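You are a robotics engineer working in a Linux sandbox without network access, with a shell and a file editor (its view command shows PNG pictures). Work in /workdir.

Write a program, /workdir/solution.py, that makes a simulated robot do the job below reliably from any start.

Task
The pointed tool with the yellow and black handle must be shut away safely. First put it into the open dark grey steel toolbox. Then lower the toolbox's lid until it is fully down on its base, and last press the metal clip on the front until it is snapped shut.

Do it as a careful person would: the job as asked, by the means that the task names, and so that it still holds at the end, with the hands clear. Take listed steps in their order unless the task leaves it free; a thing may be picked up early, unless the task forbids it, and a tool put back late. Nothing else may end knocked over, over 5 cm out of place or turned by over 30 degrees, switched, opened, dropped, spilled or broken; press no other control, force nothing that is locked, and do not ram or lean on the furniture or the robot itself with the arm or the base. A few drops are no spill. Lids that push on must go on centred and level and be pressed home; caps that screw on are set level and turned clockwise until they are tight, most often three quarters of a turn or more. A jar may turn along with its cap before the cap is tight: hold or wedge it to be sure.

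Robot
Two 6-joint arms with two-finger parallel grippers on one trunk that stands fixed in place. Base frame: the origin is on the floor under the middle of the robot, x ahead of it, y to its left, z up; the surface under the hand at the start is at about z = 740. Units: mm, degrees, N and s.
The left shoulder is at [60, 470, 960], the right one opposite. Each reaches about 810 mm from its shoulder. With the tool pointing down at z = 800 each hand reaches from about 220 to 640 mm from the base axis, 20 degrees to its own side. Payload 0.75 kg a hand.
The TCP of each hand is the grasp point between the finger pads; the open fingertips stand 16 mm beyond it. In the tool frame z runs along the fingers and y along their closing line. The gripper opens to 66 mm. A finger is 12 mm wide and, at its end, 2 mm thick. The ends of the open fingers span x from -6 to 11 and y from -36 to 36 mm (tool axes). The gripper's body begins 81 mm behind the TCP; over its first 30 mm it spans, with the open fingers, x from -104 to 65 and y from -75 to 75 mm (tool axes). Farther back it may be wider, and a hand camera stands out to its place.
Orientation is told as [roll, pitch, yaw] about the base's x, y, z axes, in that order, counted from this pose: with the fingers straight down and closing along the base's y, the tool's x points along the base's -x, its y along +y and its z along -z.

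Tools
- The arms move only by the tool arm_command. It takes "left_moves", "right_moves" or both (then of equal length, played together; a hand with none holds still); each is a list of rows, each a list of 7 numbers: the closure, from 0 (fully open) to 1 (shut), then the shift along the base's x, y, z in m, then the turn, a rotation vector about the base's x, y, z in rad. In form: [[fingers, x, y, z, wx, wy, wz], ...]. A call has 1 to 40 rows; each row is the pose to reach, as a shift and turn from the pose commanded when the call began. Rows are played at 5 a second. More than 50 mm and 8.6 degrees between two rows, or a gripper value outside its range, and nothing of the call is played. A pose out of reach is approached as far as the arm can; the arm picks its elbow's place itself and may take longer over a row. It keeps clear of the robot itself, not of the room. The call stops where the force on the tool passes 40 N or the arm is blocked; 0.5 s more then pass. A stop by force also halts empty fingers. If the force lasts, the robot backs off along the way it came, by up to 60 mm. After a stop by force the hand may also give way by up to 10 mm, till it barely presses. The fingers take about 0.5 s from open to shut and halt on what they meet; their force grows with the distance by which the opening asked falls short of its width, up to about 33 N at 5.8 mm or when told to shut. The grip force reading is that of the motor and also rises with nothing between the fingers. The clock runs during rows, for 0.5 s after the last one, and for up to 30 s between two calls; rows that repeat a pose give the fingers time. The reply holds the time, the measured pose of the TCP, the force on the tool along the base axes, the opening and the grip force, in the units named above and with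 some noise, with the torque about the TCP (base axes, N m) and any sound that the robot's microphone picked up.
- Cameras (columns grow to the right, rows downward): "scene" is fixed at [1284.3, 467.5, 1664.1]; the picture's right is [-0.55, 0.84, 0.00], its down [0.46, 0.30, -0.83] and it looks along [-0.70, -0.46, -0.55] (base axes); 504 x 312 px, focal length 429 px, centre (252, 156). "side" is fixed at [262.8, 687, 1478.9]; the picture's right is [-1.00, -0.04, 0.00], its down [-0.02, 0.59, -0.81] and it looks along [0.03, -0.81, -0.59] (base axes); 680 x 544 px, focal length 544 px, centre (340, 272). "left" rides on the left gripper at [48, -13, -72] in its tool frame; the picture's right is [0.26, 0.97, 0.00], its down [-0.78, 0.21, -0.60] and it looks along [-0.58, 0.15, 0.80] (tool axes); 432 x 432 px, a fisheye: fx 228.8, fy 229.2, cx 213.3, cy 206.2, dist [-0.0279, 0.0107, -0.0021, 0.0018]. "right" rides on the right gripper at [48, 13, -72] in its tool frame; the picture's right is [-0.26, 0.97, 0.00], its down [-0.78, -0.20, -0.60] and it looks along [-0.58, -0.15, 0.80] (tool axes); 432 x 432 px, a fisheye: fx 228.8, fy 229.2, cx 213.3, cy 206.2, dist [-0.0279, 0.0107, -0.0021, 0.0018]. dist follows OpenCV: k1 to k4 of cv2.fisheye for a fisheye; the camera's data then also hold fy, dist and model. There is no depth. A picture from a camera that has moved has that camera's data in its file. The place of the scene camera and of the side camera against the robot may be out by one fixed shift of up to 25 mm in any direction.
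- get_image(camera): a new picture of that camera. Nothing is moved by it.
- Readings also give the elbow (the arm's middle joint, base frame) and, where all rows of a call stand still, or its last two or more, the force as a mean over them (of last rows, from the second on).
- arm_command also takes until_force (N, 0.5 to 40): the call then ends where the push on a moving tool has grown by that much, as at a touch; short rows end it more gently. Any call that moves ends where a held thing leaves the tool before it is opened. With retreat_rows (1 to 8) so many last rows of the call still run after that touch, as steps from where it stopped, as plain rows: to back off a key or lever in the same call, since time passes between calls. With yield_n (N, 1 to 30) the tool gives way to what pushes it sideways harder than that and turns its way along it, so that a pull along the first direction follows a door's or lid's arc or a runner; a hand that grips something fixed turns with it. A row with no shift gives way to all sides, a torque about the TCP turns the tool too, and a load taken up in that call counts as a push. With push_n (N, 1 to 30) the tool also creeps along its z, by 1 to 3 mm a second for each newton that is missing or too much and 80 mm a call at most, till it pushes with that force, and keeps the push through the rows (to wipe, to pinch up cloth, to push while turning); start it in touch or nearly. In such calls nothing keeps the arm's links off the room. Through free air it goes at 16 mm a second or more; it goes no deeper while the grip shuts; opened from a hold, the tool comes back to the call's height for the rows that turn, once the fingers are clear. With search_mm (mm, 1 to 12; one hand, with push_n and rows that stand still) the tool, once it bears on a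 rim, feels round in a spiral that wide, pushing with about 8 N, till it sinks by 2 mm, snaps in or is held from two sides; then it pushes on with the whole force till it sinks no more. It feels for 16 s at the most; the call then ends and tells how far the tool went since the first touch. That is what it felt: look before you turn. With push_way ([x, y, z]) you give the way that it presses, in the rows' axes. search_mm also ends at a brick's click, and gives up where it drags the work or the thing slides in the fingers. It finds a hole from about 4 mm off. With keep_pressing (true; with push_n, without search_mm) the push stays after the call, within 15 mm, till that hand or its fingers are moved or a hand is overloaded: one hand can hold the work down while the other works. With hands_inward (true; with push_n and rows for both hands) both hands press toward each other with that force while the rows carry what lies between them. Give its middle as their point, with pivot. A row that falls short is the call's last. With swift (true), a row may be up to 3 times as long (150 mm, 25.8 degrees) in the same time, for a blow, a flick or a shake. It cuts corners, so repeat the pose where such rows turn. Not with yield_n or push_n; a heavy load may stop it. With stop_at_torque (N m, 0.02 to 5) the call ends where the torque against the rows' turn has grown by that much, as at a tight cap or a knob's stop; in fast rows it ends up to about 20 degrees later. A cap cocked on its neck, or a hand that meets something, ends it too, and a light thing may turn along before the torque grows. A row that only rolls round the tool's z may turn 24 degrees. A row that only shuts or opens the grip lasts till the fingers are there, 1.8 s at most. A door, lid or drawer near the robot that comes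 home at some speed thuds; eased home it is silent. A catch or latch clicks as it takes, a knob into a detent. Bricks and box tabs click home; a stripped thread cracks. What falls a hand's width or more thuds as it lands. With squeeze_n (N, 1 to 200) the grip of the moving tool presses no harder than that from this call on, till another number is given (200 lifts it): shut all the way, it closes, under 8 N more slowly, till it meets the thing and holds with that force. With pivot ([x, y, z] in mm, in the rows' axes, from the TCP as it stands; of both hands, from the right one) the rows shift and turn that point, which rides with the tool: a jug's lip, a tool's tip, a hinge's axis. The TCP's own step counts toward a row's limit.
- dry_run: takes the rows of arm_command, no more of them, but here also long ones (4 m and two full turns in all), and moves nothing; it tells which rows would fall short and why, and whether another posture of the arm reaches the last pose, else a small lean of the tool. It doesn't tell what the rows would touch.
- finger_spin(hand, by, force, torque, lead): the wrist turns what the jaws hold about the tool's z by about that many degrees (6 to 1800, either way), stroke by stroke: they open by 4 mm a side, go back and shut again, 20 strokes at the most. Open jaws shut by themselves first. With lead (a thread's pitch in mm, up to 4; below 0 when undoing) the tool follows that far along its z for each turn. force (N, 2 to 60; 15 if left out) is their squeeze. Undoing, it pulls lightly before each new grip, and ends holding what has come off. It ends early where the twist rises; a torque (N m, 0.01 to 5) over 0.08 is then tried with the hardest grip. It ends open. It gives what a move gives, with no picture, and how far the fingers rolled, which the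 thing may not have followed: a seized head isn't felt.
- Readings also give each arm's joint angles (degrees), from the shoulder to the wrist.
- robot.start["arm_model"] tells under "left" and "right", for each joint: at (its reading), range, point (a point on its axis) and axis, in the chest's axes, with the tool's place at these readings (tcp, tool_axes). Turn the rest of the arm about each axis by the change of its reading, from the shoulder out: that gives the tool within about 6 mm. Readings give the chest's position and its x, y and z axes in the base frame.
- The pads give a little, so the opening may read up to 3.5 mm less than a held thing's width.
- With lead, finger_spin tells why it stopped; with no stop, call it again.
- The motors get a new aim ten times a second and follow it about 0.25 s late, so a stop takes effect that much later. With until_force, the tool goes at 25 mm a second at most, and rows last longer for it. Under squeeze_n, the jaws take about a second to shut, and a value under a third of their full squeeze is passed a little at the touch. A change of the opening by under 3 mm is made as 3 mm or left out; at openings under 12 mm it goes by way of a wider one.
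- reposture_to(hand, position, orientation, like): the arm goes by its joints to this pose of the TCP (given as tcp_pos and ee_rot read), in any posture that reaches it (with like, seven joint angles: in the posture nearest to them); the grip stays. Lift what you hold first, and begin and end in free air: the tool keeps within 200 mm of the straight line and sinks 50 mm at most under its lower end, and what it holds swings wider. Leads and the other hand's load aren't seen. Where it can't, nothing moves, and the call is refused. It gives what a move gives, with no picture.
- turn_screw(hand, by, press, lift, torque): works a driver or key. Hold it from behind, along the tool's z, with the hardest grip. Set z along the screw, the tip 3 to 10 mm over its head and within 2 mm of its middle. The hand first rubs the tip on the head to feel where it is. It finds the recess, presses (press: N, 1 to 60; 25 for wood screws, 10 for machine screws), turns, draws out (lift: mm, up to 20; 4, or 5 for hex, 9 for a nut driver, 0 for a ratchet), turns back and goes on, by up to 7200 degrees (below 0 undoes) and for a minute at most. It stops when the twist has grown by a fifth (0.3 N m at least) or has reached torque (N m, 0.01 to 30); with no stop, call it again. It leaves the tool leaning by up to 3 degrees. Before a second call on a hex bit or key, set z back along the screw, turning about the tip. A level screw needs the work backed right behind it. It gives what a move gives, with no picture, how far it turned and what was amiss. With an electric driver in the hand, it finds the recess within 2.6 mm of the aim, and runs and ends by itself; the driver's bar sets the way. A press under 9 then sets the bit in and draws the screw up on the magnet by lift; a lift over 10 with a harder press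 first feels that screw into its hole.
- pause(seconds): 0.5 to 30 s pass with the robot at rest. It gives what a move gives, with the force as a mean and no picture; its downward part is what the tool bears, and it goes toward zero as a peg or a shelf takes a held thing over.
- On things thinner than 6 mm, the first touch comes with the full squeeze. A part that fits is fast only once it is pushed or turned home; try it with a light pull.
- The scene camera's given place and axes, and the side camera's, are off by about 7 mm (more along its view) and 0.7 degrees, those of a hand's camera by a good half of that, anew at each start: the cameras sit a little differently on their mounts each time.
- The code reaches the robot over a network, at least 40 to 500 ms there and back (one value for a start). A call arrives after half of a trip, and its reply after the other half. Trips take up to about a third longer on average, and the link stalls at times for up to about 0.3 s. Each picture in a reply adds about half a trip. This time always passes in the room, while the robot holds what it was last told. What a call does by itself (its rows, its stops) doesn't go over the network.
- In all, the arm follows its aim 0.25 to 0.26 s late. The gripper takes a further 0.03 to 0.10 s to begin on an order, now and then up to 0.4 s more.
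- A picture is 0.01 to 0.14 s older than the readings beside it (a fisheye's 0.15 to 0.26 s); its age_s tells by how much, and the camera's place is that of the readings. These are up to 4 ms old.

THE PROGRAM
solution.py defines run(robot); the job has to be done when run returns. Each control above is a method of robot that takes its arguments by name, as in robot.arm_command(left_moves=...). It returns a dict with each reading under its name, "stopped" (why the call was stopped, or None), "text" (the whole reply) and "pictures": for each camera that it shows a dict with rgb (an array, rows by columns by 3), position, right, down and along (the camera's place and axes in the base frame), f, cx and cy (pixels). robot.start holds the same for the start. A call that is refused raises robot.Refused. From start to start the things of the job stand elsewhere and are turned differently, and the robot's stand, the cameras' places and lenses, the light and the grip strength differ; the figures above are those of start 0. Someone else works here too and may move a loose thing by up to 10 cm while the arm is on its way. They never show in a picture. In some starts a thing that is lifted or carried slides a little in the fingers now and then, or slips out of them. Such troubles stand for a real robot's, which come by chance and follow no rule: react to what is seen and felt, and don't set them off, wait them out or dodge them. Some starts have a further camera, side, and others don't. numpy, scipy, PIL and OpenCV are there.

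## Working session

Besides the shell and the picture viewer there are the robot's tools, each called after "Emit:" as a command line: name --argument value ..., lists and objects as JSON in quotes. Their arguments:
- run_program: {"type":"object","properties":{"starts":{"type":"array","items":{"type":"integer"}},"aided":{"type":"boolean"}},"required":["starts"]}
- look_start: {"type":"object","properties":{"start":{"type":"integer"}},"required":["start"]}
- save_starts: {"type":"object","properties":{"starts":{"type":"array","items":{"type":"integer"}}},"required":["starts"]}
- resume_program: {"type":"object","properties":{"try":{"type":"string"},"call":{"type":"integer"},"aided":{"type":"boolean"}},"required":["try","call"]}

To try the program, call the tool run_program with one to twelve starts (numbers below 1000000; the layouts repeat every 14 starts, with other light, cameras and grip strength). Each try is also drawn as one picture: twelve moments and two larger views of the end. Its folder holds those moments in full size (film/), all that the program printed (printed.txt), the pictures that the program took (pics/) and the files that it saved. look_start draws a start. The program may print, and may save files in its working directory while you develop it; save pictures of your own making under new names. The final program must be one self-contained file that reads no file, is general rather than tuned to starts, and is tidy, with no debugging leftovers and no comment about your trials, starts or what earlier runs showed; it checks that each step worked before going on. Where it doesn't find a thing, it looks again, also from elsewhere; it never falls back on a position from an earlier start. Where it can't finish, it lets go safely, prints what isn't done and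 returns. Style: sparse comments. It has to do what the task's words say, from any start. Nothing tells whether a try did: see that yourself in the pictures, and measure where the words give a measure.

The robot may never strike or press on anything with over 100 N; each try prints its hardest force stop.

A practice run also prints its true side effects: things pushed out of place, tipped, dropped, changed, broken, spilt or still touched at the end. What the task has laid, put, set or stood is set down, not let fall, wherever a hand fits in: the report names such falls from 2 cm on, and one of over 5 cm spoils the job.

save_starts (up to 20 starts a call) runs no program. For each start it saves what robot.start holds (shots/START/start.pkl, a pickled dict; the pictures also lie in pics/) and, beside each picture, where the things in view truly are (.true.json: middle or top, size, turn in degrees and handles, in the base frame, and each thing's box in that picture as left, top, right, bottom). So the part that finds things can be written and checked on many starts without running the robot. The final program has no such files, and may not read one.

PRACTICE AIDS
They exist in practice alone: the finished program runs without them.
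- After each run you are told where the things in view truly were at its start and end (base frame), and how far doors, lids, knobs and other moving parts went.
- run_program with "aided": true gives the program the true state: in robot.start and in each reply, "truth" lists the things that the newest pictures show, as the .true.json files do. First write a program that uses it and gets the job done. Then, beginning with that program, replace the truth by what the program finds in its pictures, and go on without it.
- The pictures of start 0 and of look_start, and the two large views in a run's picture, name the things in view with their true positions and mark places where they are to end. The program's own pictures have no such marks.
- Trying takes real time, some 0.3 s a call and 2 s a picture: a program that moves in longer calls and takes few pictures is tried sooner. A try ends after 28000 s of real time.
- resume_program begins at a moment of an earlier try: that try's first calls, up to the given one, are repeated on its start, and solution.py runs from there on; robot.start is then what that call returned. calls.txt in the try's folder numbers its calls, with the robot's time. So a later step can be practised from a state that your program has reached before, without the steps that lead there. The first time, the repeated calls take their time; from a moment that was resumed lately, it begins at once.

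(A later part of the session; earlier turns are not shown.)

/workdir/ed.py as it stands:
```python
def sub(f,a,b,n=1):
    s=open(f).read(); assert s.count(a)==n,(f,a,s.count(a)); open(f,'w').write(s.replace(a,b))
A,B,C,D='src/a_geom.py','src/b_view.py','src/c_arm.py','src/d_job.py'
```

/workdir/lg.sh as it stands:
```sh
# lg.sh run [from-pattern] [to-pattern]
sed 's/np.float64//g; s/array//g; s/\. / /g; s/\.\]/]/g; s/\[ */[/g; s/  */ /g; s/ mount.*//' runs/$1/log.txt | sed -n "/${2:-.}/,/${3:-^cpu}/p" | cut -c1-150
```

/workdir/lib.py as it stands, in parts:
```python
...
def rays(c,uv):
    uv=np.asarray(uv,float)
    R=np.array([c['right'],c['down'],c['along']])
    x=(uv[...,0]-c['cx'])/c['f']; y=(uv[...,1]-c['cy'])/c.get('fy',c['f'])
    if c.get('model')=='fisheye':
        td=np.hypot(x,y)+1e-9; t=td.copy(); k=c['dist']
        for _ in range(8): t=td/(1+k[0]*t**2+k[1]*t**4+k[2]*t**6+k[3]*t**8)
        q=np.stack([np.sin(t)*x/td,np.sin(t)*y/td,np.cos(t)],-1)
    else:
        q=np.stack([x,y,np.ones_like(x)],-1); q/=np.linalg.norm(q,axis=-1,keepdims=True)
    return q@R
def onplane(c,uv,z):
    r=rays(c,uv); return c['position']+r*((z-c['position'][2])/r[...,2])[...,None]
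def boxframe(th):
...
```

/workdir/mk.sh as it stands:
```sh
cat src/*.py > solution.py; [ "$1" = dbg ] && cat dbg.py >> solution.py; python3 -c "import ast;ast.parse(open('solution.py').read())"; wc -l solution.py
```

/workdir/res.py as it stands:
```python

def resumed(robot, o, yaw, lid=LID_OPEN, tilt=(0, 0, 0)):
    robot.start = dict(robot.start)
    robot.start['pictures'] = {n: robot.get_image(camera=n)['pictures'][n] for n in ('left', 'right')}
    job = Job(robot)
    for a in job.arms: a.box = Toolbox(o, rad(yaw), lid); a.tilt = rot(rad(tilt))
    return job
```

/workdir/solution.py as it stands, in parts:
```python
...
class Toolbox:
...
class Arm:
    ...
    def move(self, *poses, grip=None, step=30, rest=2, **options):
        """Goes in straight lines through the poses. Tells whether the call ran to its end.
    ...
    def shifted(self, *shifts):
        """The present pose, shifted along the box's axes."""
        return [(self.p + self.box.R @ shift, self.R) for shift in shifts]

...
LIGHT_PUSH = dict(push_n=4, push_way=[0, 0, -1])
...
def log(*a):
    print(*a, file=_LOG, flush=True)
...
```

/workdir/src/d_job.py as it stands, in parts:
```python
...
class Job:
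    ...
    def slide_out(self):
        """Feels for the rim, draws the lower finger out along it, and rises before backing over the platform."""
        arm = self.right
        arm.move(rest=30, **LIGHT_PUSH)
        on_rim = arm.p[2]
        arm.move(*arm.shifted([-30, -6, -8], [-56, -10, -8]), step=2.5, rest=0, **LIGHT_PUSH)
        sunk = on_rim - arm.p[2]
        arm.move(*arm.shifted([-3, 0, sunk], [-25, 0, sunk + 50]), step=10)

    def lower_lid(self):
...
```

```bash
cd /workdir && cat > x.py <<'E'
def _run(robot):
    p = np.array(robot.start['right_tcp_pos'])
    job = resumed(robot, [450,-103,742], -6.1, 105); job.fixed = []
    arm = job.right
    z = arm.R[:, 2]; job.right.box = Toolbox([450,-103,742], np.arctan2(z[1], z[0]))
    for i in range(8):
        z0 = arm.p[2]
        arm.move(*arm.shifted([-9.9, -1.5, -2]), step=2.5, rest=0, **LIGHT_PUSH)
        log('   sunk', round(z0 - arm.p[2], 1), arm.p)
        if arm.p[2] < p[2] - 24: break
    arm.move(*arm.shifted([0, 0, 35], [-20, 0, 75]), step=10)
E
sh mk.sh dbg; cat res.py x.py >> solution.py; for b in 028_start74 028_start59 026_start52; do sh lg.sh $b '== stow_tool' '== lower_lid' | grep "err\[0 0 0\]" | cut -c1-60; done
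```

```text
1443 solution.py
 87 r t180 p[345 -271 925] err[0 0 0] gap65 F[-10 -4 11] oF[
 80 r t168 p[283 -197 932] err[0 0 0] gap65 F[2 -12 11] oF[3
 78 r t170 p[362 -149 912] err[0 0 0] gap65 F[2 -17 10] oF[3
```

Emit:
resume_program --try "028_start46" --call 77

```text
start 46: the program ran to its end; ended at 186 s after 7 calls; force stops 0; side effects: none; picture: runs/029_start46/film.png
truly, at the start (base frame, mm): punch-down tool middle [408.0, 221.0, 752.0], turned 153.0 degrees; steel toolbox middle [457.0, -105.0, 807.0], turned -97.0 degrees; steel toolbox lid middle [615.0, -124.0, 970.0], turned to 105.0 degrees (shut 0.0, open 105.0); toolbox latch middle [296.0, -152.0, 809.0], turned to 70.0 degrees (shut 0.0, open 70.0); wire nut middle [401.0, -274.0, 755.0], turned -90.0 degrees; wire nut middle [405.0, -240.0, 755.0], turned -96.0 degrees; pull grip box middle [432.0, -178.0, 764.0], turned -99.0 degrees; screwdriver middle [377.0, -153.0, 756.0], turned -98.0 degrees; outlet box middle [469.0, -3.0, 778.0], turned -97.0 degrees; cable tie roll middle [465.0, 70.0, 753.0], turned -98.0 degrees; wall plate middle [474.0, -87.0, 747.0], turned -94.0 degrees
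truly, at the end (base frame, mm): punch-down tool middle [475.0, -197.0, 756.0], turned 80.0 degrees; steel toolbox middle [457.0, -105.0, 807.0], turned -97.0 degrees; steel toolbox lid middle [457.0, -105.0, 904.0], turned to -0.0 degrees (shut 0.0, open 105.0); toolbox latch middle [296.0, -152.0, 809.0], turned to 70.0 degrees (shut 0.0, open 70.0); wire nut middle [401.0, -274.0, 755.0], turned -90.0 degrees; wire nut middle [405.0, -240.0, 755.0], turned -96.0 degrees; pull grip box middle [432.0, -178.0, 764.0], turned -99.0 degrees; screwdriver middle [377.0, -153.0, 756.0], turned -98.0 degrees; wall plate middle [474.0, -86.0, 747.0], turned -94.0 degrees; keystone jack middle [566.0, -420.0, 755.0], turned -98.0 degrees; outlet box middle [469.0, -3.0, 778.0], turned -97.0 degrees; keystone jack middle [567.0, -451.0, 755.0], turned -107.0 degrees; white test lead middle [551.0, 374.0, 743.0]; white lead second plug middle [532.0, 523.0, 746.0], turned 0.0 degrees; keystone jack middle [571.0, -487.0, 755.0], turned -114.0 degrees; keystone jack middle [618.0, -422.0, 755.0], turned -108.0 degrees
truly, parts that move: steel toolbox lid turns from 0 (shut) to 105 (open) degrees: 105 at the start, -0 to 105 on the way, -0 at the end; toolbox latch turns from 0 (shut) to 70 (open) degrees: 70 at the start, 70 to 70 on the way, 70 at the end; insert press handle slides from 0 (shut) to 62 (open) mm: -0 at the start, -0 to -0 on the way, -0 at the end; cell tester test button slides from 0 (shut) to 3 (open) mm: -0 at the start, -0 to -0 on the way, -0 at the end
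```

Emit:
resume_program --try "028_start73" --call 77

```text
start 73: the program ran to its end; ended at 193 s after 10 calls; force stops 0; side effects: none; picture: runs/030_start73/film.png
truly, at the start (base frame, mm): punch-down tool middle [467.0, 195.0, 752.0], turned 4.0 degrees; steel toolbox middle [461.0, -104.0, 807.0], turned -127.0 degrees; steel toolbox lid middle [588.0, -200.0, 970.0], turned to 105.0 degrees (shut 0.0, open 105.0); toolbox latch middle [299.0, -63.0, 809.0], turned to 70.0 degrees (shut 0.0, open 70.0); wire nut middle [328.0, -221.0, 755.0], turned -121.0 degrees; wire nut middle [348.0, -193.0, 755.0], turned -126.0 degrees; pull grip box middle [402.0, -154.0, 764.0], turned -129.0 degrees; white lead second plug middle [532.0, 523.0, 746.0], turned 0.0 degrees; screwdriver middle [368.0, -105.0, 756.0], turned -128.0 degrees; white lead first plug middle [572.0, 498.0, 746.0], turned 0.0 degrees; white test lead middle [551.0, 374.0, 743.0]; green lead second plug middle [602.0, 523.0, 746.0], turned 0.0 degrees; wall plate middle [485.0, -97.0, 747.0], turned -125.0 degrees
truly, at the end (base frame, mm): punch-down tool middle [419.0, -256.0, 756.0], turned -117.0 degrees; steel toolbox middle [453.0, -101.0, 807.0], turned -129.0 degrees; steel toolbox lid middle [453.0, -101.0, 904.0], turned to -0.0 degrees (shut 0.0, open 105.0); toolbox latch middle [292.0, -54.0, 809.0], turned to 70.0 degrees (shut 0.0, open 70.0); wire nut middle [316.0, -214.0, 755.0], turned -123.0 degrees; pull grip box middle [391.0, -148.0, 764.0], turned -134.0 degrees; screwdriver middle [360.0, -99.0, 756.0], turned -130.0 degrees; wall plate middle [477.0, -95.0, 747.0], turned -127.0 degrees; outlet box middle [518.0, -22.0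, 778.0], turned -129.0 degrees; white test lead middle [551.0, 374.0, 743.0]; white lead second plug middle [532.0, 523.0, 746.0], turned 0.0 degrees; white lead first plug middle [572.0, 498.0, 746.0], turned 0.0 degrees; green test lead middle [621.0, 374.0, 743.0]
truly, parts that move: steel toolbox lid turns from 0 (shut) to 105 (open) degrees: 105 at the start, -0 to 105 on the way, -0 at the end; toolbox latch turns from 0 (shut) to 70 (open) degrees: 70 at the start, 70 to 70 on the way, 70 at the end; insert press power switch turns from -24 (shut) to 24 (open) degrees: -24 at the start, -24 to -24 on the way, -24 at the end; insert press handle slides from 0 (shut) to 62 (open) mm: -0 at the start, -0 to -0 on the way, -0 at the end
```

```bash
cd /workdir && for b in 029_start46 030_start73; do sh lg.sh $b | sed 's/ oF.*//'; done
```

```text
 3 r t177 p[332 -279 922] err[6 1 2] gap65 F[13 4 8]
 sunk 0.4 [331.9 -279.1 921.7]
 4 r t179 p[318 -279 912] err[-3 1 -7] gap66 F[3 4 6]
 sunk 9.3 [318.5 -279.1 912.4]
 5 r t181 p[308 -279 901] err[-1 0 -9] gap66 F[4 5 6]
 sunk 11.4 [308 -279.4 901 ]
 6 r t183 p[298 -280 891] err[-0 0 -8] gap66 F[3 5 5]
 sunk 10.1 [297.7 -280 890.9]
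 7 r t186 p[278 -280 962] err[-0 -1 -4] gap66 F[2 6 -10]
cpu 0.06417795100000001
 3 r t180 p[278 -198 931] err[6 1 1] gap65 F[12 -11 11]
 sunk 0.9 [277.7 -197.6 931.1]
 4 r t181 p[270 -192 928] err[1 1 -1] gap64 F[14 -11 10]
 sunk 3.2 [269.8 -192.5 927.9]
 5 r t183 p[264 -189 928] err[3 1 2] gap64 F[17 -8 10]
 sunk 0.2 [264.3 -189 927.7]
 6 r t185 p[258 -184 927] err[2 1 2] gap64 F[21 -8 10]
 sunk 0.3 [257.6 -184.2 927.4]
 7 r t187 p[246 -179 925] err[-3 -1 -1] gap64 F[17 -10 8]
 sunk 2.7 [246 -178.9 924.7]
 HEARD 8 heard: thud
 8 r t188 p[231 -172 918] err[-6 -2 -4] gap66 F[8 -10 6]
 sunk 6.5 [230.7 -172.2 918.2]
 9 r t190 p[222 -167 907] err[-0 -0 -9] gap66 F[9 -10 6]
 sunk 11.3 [221.6 -167.4 906.9]
 10 r t193 p[206 -154 968] err[-1 1 -14] gap66 F[3 -2 -9]
cpu 0.08005436399999999
```

```bash
cd /workdir && python3 - <<'E'
from ed import *
sub(D,'''        """Feels for the rim, draws the lower finger out along it, and rises before backing over the platform."""
''','''        """Feels for the rim and draws the lower finger out along it, till the hand sinks freely."""
''')
sub(D,'''        arm.move(*arm.shifted([-30, -6, -8], [-56, -10, -8]), step=2.5, rest=0, **LIGHT_PUSH)
        sunk = on_rim - arm.p[2]
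        arm.move(*arm.shifted([-3, 0, sunk], [-25, 0, sunk + 50]), step=10)
''','''        for _ in range(8):
            floor = max(arm.p[2] - 8, on_rim - 16)
            if not arm.move(*arm.shifted([-9.5, -1.5, -2]), step=2.5, rest=0, **LIGHT_PUSH) or arm.p[2] < floor:
                break
        sunk = on_rim - arm.p[2]
        arm.move(*arm.shifted([-7, 0, 4], [-8, 0, sunk + 10], [-25, 0, sunk + 55]), step=10)
''')
E
sh mk.sh dbg; grep -h "TOOL\|FAILED" runs/028_start74/log.txt | head -14; echo; grep -h "TOOL\|FAILED" runs/026_start52/log.txt | head -12;  echo; grep -h "TOOL\|FAILED" runs/026_start60/log.txt | head -12; sh lg.sh 026_start53 "== swing_clip" "== snap_clip" | sed 's/ st[0-9]* q\[.*//'
```

```text
1446 solution.py
  TOOL None
  TOOL [429. 217. 752.] [-89.  45.   1.] 0.5 0
  TOOL [434. 211. 752.] [-89.  45.  -1.] 0.1 [-26.3  -3.4 139.2]
  TOOL [399. 258. 754.] [-84.  54.   0.] 7.9 [31.4 28.6 54.2]
!!!! FAILED ('the tool has moved under the hand',)
  TOOL None
  TOOL None
  TOOL [382. 280. 753.] [-88.  47.   1.] 0.1 0
  TOOL [391. 266. 753.] [-89.  46.  -4.] 4.1 [-31.2  -4.7 142.2]
  TOOL [392. 263. 751.] [-89.  46.  -2.] 0.1 [-22.2  -1.4  58.4]
  TOOL [392. 262. 750.] [-88.  47.  -2.] 0.4 [-19.3  -2.   21.9]
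  TOOL [393. 261. 751.] [-88.  47.  -2.] 1.0 [-20.8  -1.6   5.8]
  TOOL [390. 265. 835.] [-89.  46.   1.] 4.1 [-21.3  -0.5   6.3]
  TOOL [411.  83. 985.] [-100.   -5.    0.] 3.3 [-20.3   0.1   5.1]

  TOOL None
  TOOL [493. 257. 750.] [-93.  35.  -2.] 0.4 0
  TOOL [496. 259. 754.] [-94.  33.  -4.] 2.3 [-26.7  -0.7 141.9]
  TOOL None
!!!! FAILED ('the tool has gone from under the hand',)
  TOOL None
  TOOL [502. 350. 750.] [-95.  32.  -1.] 0.9 0
  TOOL [502. 350. 755.] [-93.  38.  -3.] 6.0 [-23.1  -6.9 131.5]
  TOOL [504. 356. 753.] [-96.  29.  -4.] 2.7 [-21.1   3.4  57.1]
  TOOL [506. 357. 752.] [-95.  31.  -3.] 1.5 [-20.8   3.9  20.9]
  TOOL [506. 358. 752.] [-95.  30.  -3.] 1.4 [-20.9   0.3   5.2]
  TOOL [503. 361. 832.] [-94.  33.  -5.] 0.6 [-21.8   0.6   6. ]

  TOOL None
  TOOL [438. 212. 754.] [-89.  45.  -0.] 0.3 0
  TOOL [435. 208. 748.] [-89.  46.  -2.] 0.8 [-13.7  -2.9 156.4]
  TOOL [424. 259. 753.] [-85.  52.  -3.] 5.7 [13.7 39.7 48.3]
!!!! FAILED ('the tool has moved under the hand',)
  TOOL None
  TOOL [429. 262. 753.] [-88.  48.  -0.] 0.3 0
  TOOL [426. 262. 752.] [-88.  47.  -2.] 0.5 [-15.4  -0.3 141.7]
  TOOL [425. 260. 751.] [-88.  48.  -2.] 0.7 [-19.   -2.9  56.2]
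  TOOL [425. 258. 751.] [-88.  48.  -3.] 1.3 [-17.9  -0.8  21.5]
  TOOL [425. 258. 751.] [-88.  48.  -3.] 1.5 [-17.6  -0.5   8.5]
  TOOL [419. 262. 831.] [-88.  47.  -0.] 1.5 [-18.   -0.2   8.7]
== swing_clip None
 88 r t210 p[464 -194 1012] err[1 7 -14] gap66 F[7 22 5] oF[-2 -2 -1]
 89 r t211 p[458 -201 1025] err[1 -3 -1] gap66 F[6 20 5] oF[-1 -1 -2]
 SEARCH 0.47 [529.9 -97.9 750.3] -36.9
 BOX 91 right [529 -95 741] yaw -36.9 tilt [-7.3 -3.9 1.8] [(0, 0.46)]
 92 r t216 p[471 -201 977] err[-2 1 17] gap0 F[-0 2 6] oF[-1 -1 -2]
 93 r t218 p[471 -204 957] err[1 -1 -3] gap0 F[-3 -9 -1] oF[-0 0 -0]
 94 r t219 p[472 -204 955] err[1 -1 7] gap0 F[3 7 16] oF[3 0 2]
 95 r t221 p[472 -204 955] err[0 0 6] gap0 F[1 5 20] oF[1 0 1]
 96 r t222 p[473 -203 955] err[0 1 4] gap0 F[2 3 23] oF[1 0 2]
 97 r t223 p[473 -203 955] err[-0 -0 3] gap0 F[1 4 27] oF[2 -0 1]
 98 r t224 p[468 -193 954] err[21 -5 -0] gap0 F[6 -16 17] oF[1 -0 2]
 99 r t226 p[467 -190 954] err[-2 2 6] gap0 F[10 3 31] oF[0 0 1]
== hold_lid None
 100 l t230 p[320 -7 904] err[-5 6 -6] gap66 F[-12 9 3] oF[10 -1 30]
 SEARCH 0.41 [530.2 -98.3 749.3] -37.1
 BOX 102 left [535 -68 735] yaw -36.9 tilt [-2.6 2.6 0.3] [(0, 0.51)]
 LATCH 18.0
 103 l t235 p[349 -22 885] err[-0 -6 1] gap9 F[-14 10 3] oF[9 -4 28]
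 104 l t236 p[354 -20 887] err[3 -1 2] gap9 F[-5 4 2] oF[9 -4 27]
 105 l t237 p[354 -18 884] err[1 1 -0] gap9 F[3 -0 2] oF[9 -5 26]
 106 l t239 p[373 -32 884] err[-3 0 -0] gap9 F[-17 10 2] oF[9 -6 27]
 107 l t240 p[376 -31 884] err[-0 1 -0] gap9 F[-10 5 3] oF[8 -5 26]
 108 l t242 p[376 -31 885] err[-1 -0 0] gap9 F[-17 9 2] oF[9 -5 26]
 109 l t243 p[383 -28 885] err[-1 -0 -0] gap9 F[-14 6 3] oF[8 -6 27]
 110 l t244 p[386 -30 883] err[0 0 -1] gap9 F[-17 7 2] oF[9 -6 26]
 111 l t245 p[389 -33 884] err[-0 -0 0] gap9 F[-17 9 3] oF[8 -6 26]
 112 l t246 p[392 -36 884] err[-0 -1 0] gap8 F[-23 12 3] oF[8 -6 25]
 113 l t248 p[392 -37 884] err[-3 -1 0] gap8 F[-33 16 6] oF[8 -5 24]
 STOP 114 stopped in row 3 (left hand): the force on the tool passed its limit at 40 N (the readings are from after the stop); the commanded
 114 l t249 p[392 -37 884] err[-2 -0 -0] gap8 F[2 -2 3] oF[1 6 4]
 115 l t251 p[342 -22 929] err[6 1 -10] gap9 F[17 -11 -5] oF[-0 6 4]
 116 l t252 p[325 -6 910] err[-2 1 2] gap9 F[16 -12 -5] oF[2 5 4]
 117 l t255 p[325 -6 911] err[0 0 0] gap66 F[-1 -0 -0] oF[0 5 3]
 BOX 118 left [534 -66 736] yaw -36.9 tilt [-2 3.1 0.3] [(0, 0.5)]
!!!! FAILED ('the clip has not snapped shut',)
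 119 l t258 p[268 8 968] err[1 -4 3] gap66 F[13 -11 -4] oF[1 3 3]
 120 r t260 p[454 -198 1020] err[2 2 -13] gap0 F[1 0 -9] oF[12 -10 -4]
 121 r t264 p[470 -200 1048] err[-3 1 15] gap66 F[2 8 7] oF[10 -8 -4]
 122 r t265 p[471 -203 1037] err[-0 -1 4] gap66 F[-1 -2 2] oF[8 -8 -4]
 SEARCH 0.46 [529.6 -97.7 750.7] -36.8
 BOX 124 right [527 -95 744] yaw -36.9 tilt [-7.4 -4.3 1.6] [(0, 0.48)]
 125 r t270 p[472 -204 964] err[2 0 2] gap0 F[0 4 6] oF[7 -7 -4]
 126 r t272 p[470 -205 955] err[1 -2 4] gap0 F[4 9 15] oF[6 -7 -3]
 127 r t273 p[470 -205 955] err[0 0 6] gap0 F[3 5 21] oF[6 -6 -4]
 128 r t274 p[470 -205 955] err[0 0 4] gap0 F[1 3 22] oF[6 -6 -4]
 129 r t275 p[470 -205 955] err[0 0 3] gap0 F[2 1 24] oF[6 -5 -3]
 130 r t277 p[471 -205 955] err[0 0 2] gap0 F[2 1 27] oF[6 -5 -3]
 131 r t278 p[464 -194 955] err[20 -6 0] gap0 F[12 0 22] oF[5 -5 -4]
 132 r t279 p[464 -192 954] err[-1 2 4] gap0 F[11 1 27] oF[5 -6 -3]
== hold_lid None
 133 l t284 p[323 -3 919] err[-3 0 10] gap66 F[-14 8 2] oF[10 -2 25]
 134 l t285 p[325 -6 912] err[0 -1 2] gap66 F[-14 9 2] oF[10 -2 25]
 SEARCH 0.41 [529.7 -97.7 750.4] -36.9
 BOX 136 left [535 -67 736] yaw -36.9 tilt [-2.3 3.2 -0.3] [(0, 0.5)]
 LATCH 4.0
 137 l t289 p[353 -18 885] err[0 -1 0] gap10 F[-13 9 2] oF[10 -4 24]
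 138 l t291 p[375 -33 884] err[-1 0 -1] gap10 F[-16 8 2] oF[10 -4 24]
 139 l t292 p[379 -31 884] err[0 1 -1] gap10 F[-14 8 3] oF[10 -5 24]
 140 l t294 p[381 -32 884] err[0 0 0] gap10 F[-14 8 2] oF[10 -5 24]
 141 l t295 p[383 -33 885] err[0 0 0] gap10 F[-15 8 2] oF[10 -4 24]
 142 l t296 p[385 -35 885] err[1 -0 0] gap10 F[-16 8 3] oF[10 -5 24]
 143 l t297 p[387 -37 885] err[-1 -0 -1] gap10 F[-17 9 3] oF[9 -5 23]
 144 l t298 p[388 -38 884] err[-1 -0 -1] gap10 F[-16 9 3] oF[10 -5 23]
 145 l t300 p[389 -39 884] err[-0 0 0] gap9 F[-20 10 2] oF[10 -6 22]
 146 l t301 p[389 -40 884] err[-1 -0 0] gap9 F[-26 13 4] oF[8 -5 22]
 147 l t302 p[390 -40 884] err[-4 -7 -0] gap9 F[-26 7 7] oF[10 -5 21]
 STOP 148 stopped in row 3 (left hand): the force on the tool passed its limit at 40 N (the readings are from after the stop); the commanded
 HEARD 148 heard: click
 148 l t303 p[400 -39 883] err[-13 -26 -1] gap10 F[-7 3 -1] oF[-1 -5 -3]
 149 l t305 p[351 -22 930] err[6 0 -8] gap10 F[17 -9 -5] oF[-2 -6 -3]
 150 l t307 p[326 -7 909] err[-1 -0 0] gap10 F[17 -10 -5] oF[-1 -5 -2]
 151 l t309 p[325 -6 909] err[0 0 0] gap66 F[13 -8 -6] oF[-1 -5 -2]
 BOX 152 left [542 -64 735] yaw -36.9 tilt [-1.9 3.5 1.4] [(0, 0.5)]
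 LATCH 0.0
== snap_clip None
```

```bash
cd /workdir && for d in runs/017_start* runs/020_start* runs/022_start* runs/026_start* runs/028_start*; do b=$(basename $d); echo "$b $(grep -c 'not snapped' $d/log.txt) $(sh lg.sh $b | grep -B2 -A1 'heard: click' | sed 's/STOP.*limit at/STOP/; s/(the read.*//; s/ oF.*//; s/^ [0-9]* l t[0-9]* p[^]]*]//; s/HEARD.*/CLICK/; s/gap[0-9]* //' | tr '\n' '|')"; done
```

```text
017_start30 0  err[-6 -8 0] F[-30 9 7]| STOP 40 N | CLICK| err[-20 -29 0] F[1 -3 2]|
017_start31 0  err[-1 -2 -1] F[-9 3 6]| err[-2 -0 0] F[-19 11 4]| CLICK| err[-4 -7 0] F[-21 5 5]|
017_start32 0  err[-1 -2 -2] F[0 -9 4]| err[-8 -0 -0] F[-16 25 2]| CLICK| err[-17 -10 0] F[-22 15 8]|
017_start33 0  err[-2 -1 -1] F[-24 15 3]| err[-1 -0 0] F[-28 17 4]| CLICK| err[-3 -6 0] F[-24 9 5]|
017_start34 0  err[-2 -3 0] F[-18 7 5]| err[-3 -0 0] F[-27 9 7]| CLICK| err[2 1 -0] F[-22 8 6]|
017_start35 0  err[0 -1 0] F[-17 10 3]| err[-2 -0 -0] F[-21 12 4]| CLICK| err[-2 -5 -0] F[-25 9 6]|
020_start36 0  err[-1 0 0] F[-25 9 6]| STOP 40 N | CLICK| err[-14 -23 0] F[1 0 1]|
020_start37 0  err[2 -8 14] F[-2 -2 10]| err[-3 -0 0] F[-11 2 13]| CLICK| err[-1 0 -0] F[-27 16 10]|
020_start38 0  err[-0 -0 0] F[-13 7 3]| err[-1 -0 0] F[-21 10 3]| CLICK| err[-1 -3 -0] F[-19 4 4]|
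020_start39 0 
020_start40 0  err[-1 0 0] F[-25 14 4]| err[-1 -0 0] F[-29 15 5]| CLICK| err[-5 -8 -0] F[-27 9 8]|
020_start41 0  err[-4 -1 -0] F[-17 22 3]| err[-2 -1 -0] F[-16 19 5]| CLICK| err[-11 -10 -0] F[-18 7 6]|
020_start42 0  err[-7 -10 -0] F[-29 11 7]| STOP 40 N | CLICK| err[-21 -32 -2] F[-12 9 -0]|
020_start43 0 
022_start39 0  err[-1 -0 0] F[-32 11 3]| STOP 40 N | CLICK| err[-16 -25 0] F[-4 2 -0]|
022_start43 0  err[-7 -10 -0] F[-27 8 6]| STOP 40 N | CLICK| err[-23 -34 0] F[3 -3 2]|
022_start44 0  err[-1 0 0] F[-32 13 7]| STOP 40 N | CLICK| err[-20 -29 0] F[2 -1 1]|
022_start45 0  err[-6 -8 -0] F[-21 4 6]| STOP 40 N | CLICK| err[-14 -22 -3] F[10 -5 -2]|
022_start46 0  err[-1 -1 -1] F[-10 19 3]| err[-7 -3 -0] F[-15 27 3]| CLICK| err[-18 -10 0] F[-22 15 9]|
022_start47 0  err[-1 0 -0] F[-26 9 5]| STOP 40 N | CLICK| err[-13 -23 -1] F[-3 2 1]|
022_start48 0  err[-1 -0 -0] F[-21 12 4]| err[-4 -7 0] F[-25 6 8]| CLICK| err[1 1 0] F[-26 9 7]|
022_start49 0  err[1 0 1] F[-14 7 4]| err[-3 -1 0] F[-33 15 9]| CLICK| err[-0 -1 -0] F[-30 12 6]|
026_start50 0  err[-0 -1 0] F[-19 11 4]| err[-1 -0 0] F[-24 12 5]| CLICK| err[-2 -5 -0] F[-24 7 6]|
026_start51 0  err[-1 -0 0] F[-29 12 6]| STOP 40 N | CLICK| err[-21 -32 0] F[2 -1 -0]|
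026_start52 0  err[1 -1 1] F[-16 9 2]| err[-2 -0 -1] F[-19 10 4]| CLICK| err[-1 -3 -0] F[-17 5 5]|
026_start53 1  err[-4 -7 -0] F[-26 7 7]| STOP 40 N | CLICK| err[-13 -26 -1] F[-7 3 -1]|
026_start54 0  err[0 -0 0] F[-18 11 2]| err[-2 -0 0] F[-28 15 5]| CLICK| err[2 2 -2] F[-17 8 4]|
026_start55 0  err[-3 -2 -1] F[-16 19 4]| err[-2 -1 -1] F[-20 21 4]| CLICK| err[-10 -10 -0] F[-23 11 6]|
026_start56 0  err[-7 -10 -0] F[-28 10 6]| STOP 40 N | CLICK| err[-26 -36 0] F[-4 3 0]|
026_start57 0  err[-2 -1 0] F[-24 15 4]| err[-1 -0 0] F[-28 17 4]| CLICK| err[-5 -8 0] F[-19 4 6]|
026_start58 0  err[-1 -0 0] F[-21 14 4]| err[-1 -0 0] F[-22 16 4]| CLICK| err[-3 -6 0] F[-22 9 5]|
026_start59 0  err[-6 -8 0] F[-25 8 6]| STOP 40 N | CLICK| err[-19 -29 -1] F[8 -4 -1]|
026_start60 0  err[-8 -1 -0] F[-14 22 5]| err[-1 -0 0] F[-16 24 5]| CLICK| err[-17 -10 -0] F[-22 15 9]|
026_start61 0  err[-5 -8 0] F[-33 12 8]| STOP 40 N | CLICK| err[-15 -27 -2] F[-0 0 -1]|
028_start45 0  err[-1 -0 0] F[-28 10 5]| STOP 40 N | CLICK| err[-17 -27 -1] F[8 -5 -1]|
028_start46 0  err[-2 -2 1] F[-7 9 4]| err[-6 -2 -0] F[-15 23 4]| CLICK| err[-17 -10 -0] F[-21 19 8]|
028_start59 0  err[-2 -0 -1] F[-19 11 4]| err[-6 -9 0] F[-26 7 7]| CLICK| err[1 2 0] F[-28 13 7]|
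028_start73 0  err[-1 -2 -1] F[-19 11 3]| err[-1 -0 -0] F[-25 14 5]| CLICK| err[-4 -7 0] F[-31 9 9]|
028_start74 0  err[-0 -1 -0] F[-8 13 4]| err[-8 -4 -0] F[-17 26 4]| CLICK| err[-18 -10 -0] F[-22 10 9]|
028_start87 0  err[-1 -1 -0] F[-17 12 2]| err[-2 -0 -0] F[-20 13 4]| CLICK| err[-4 -6 0] F[-20 7 4]|
```

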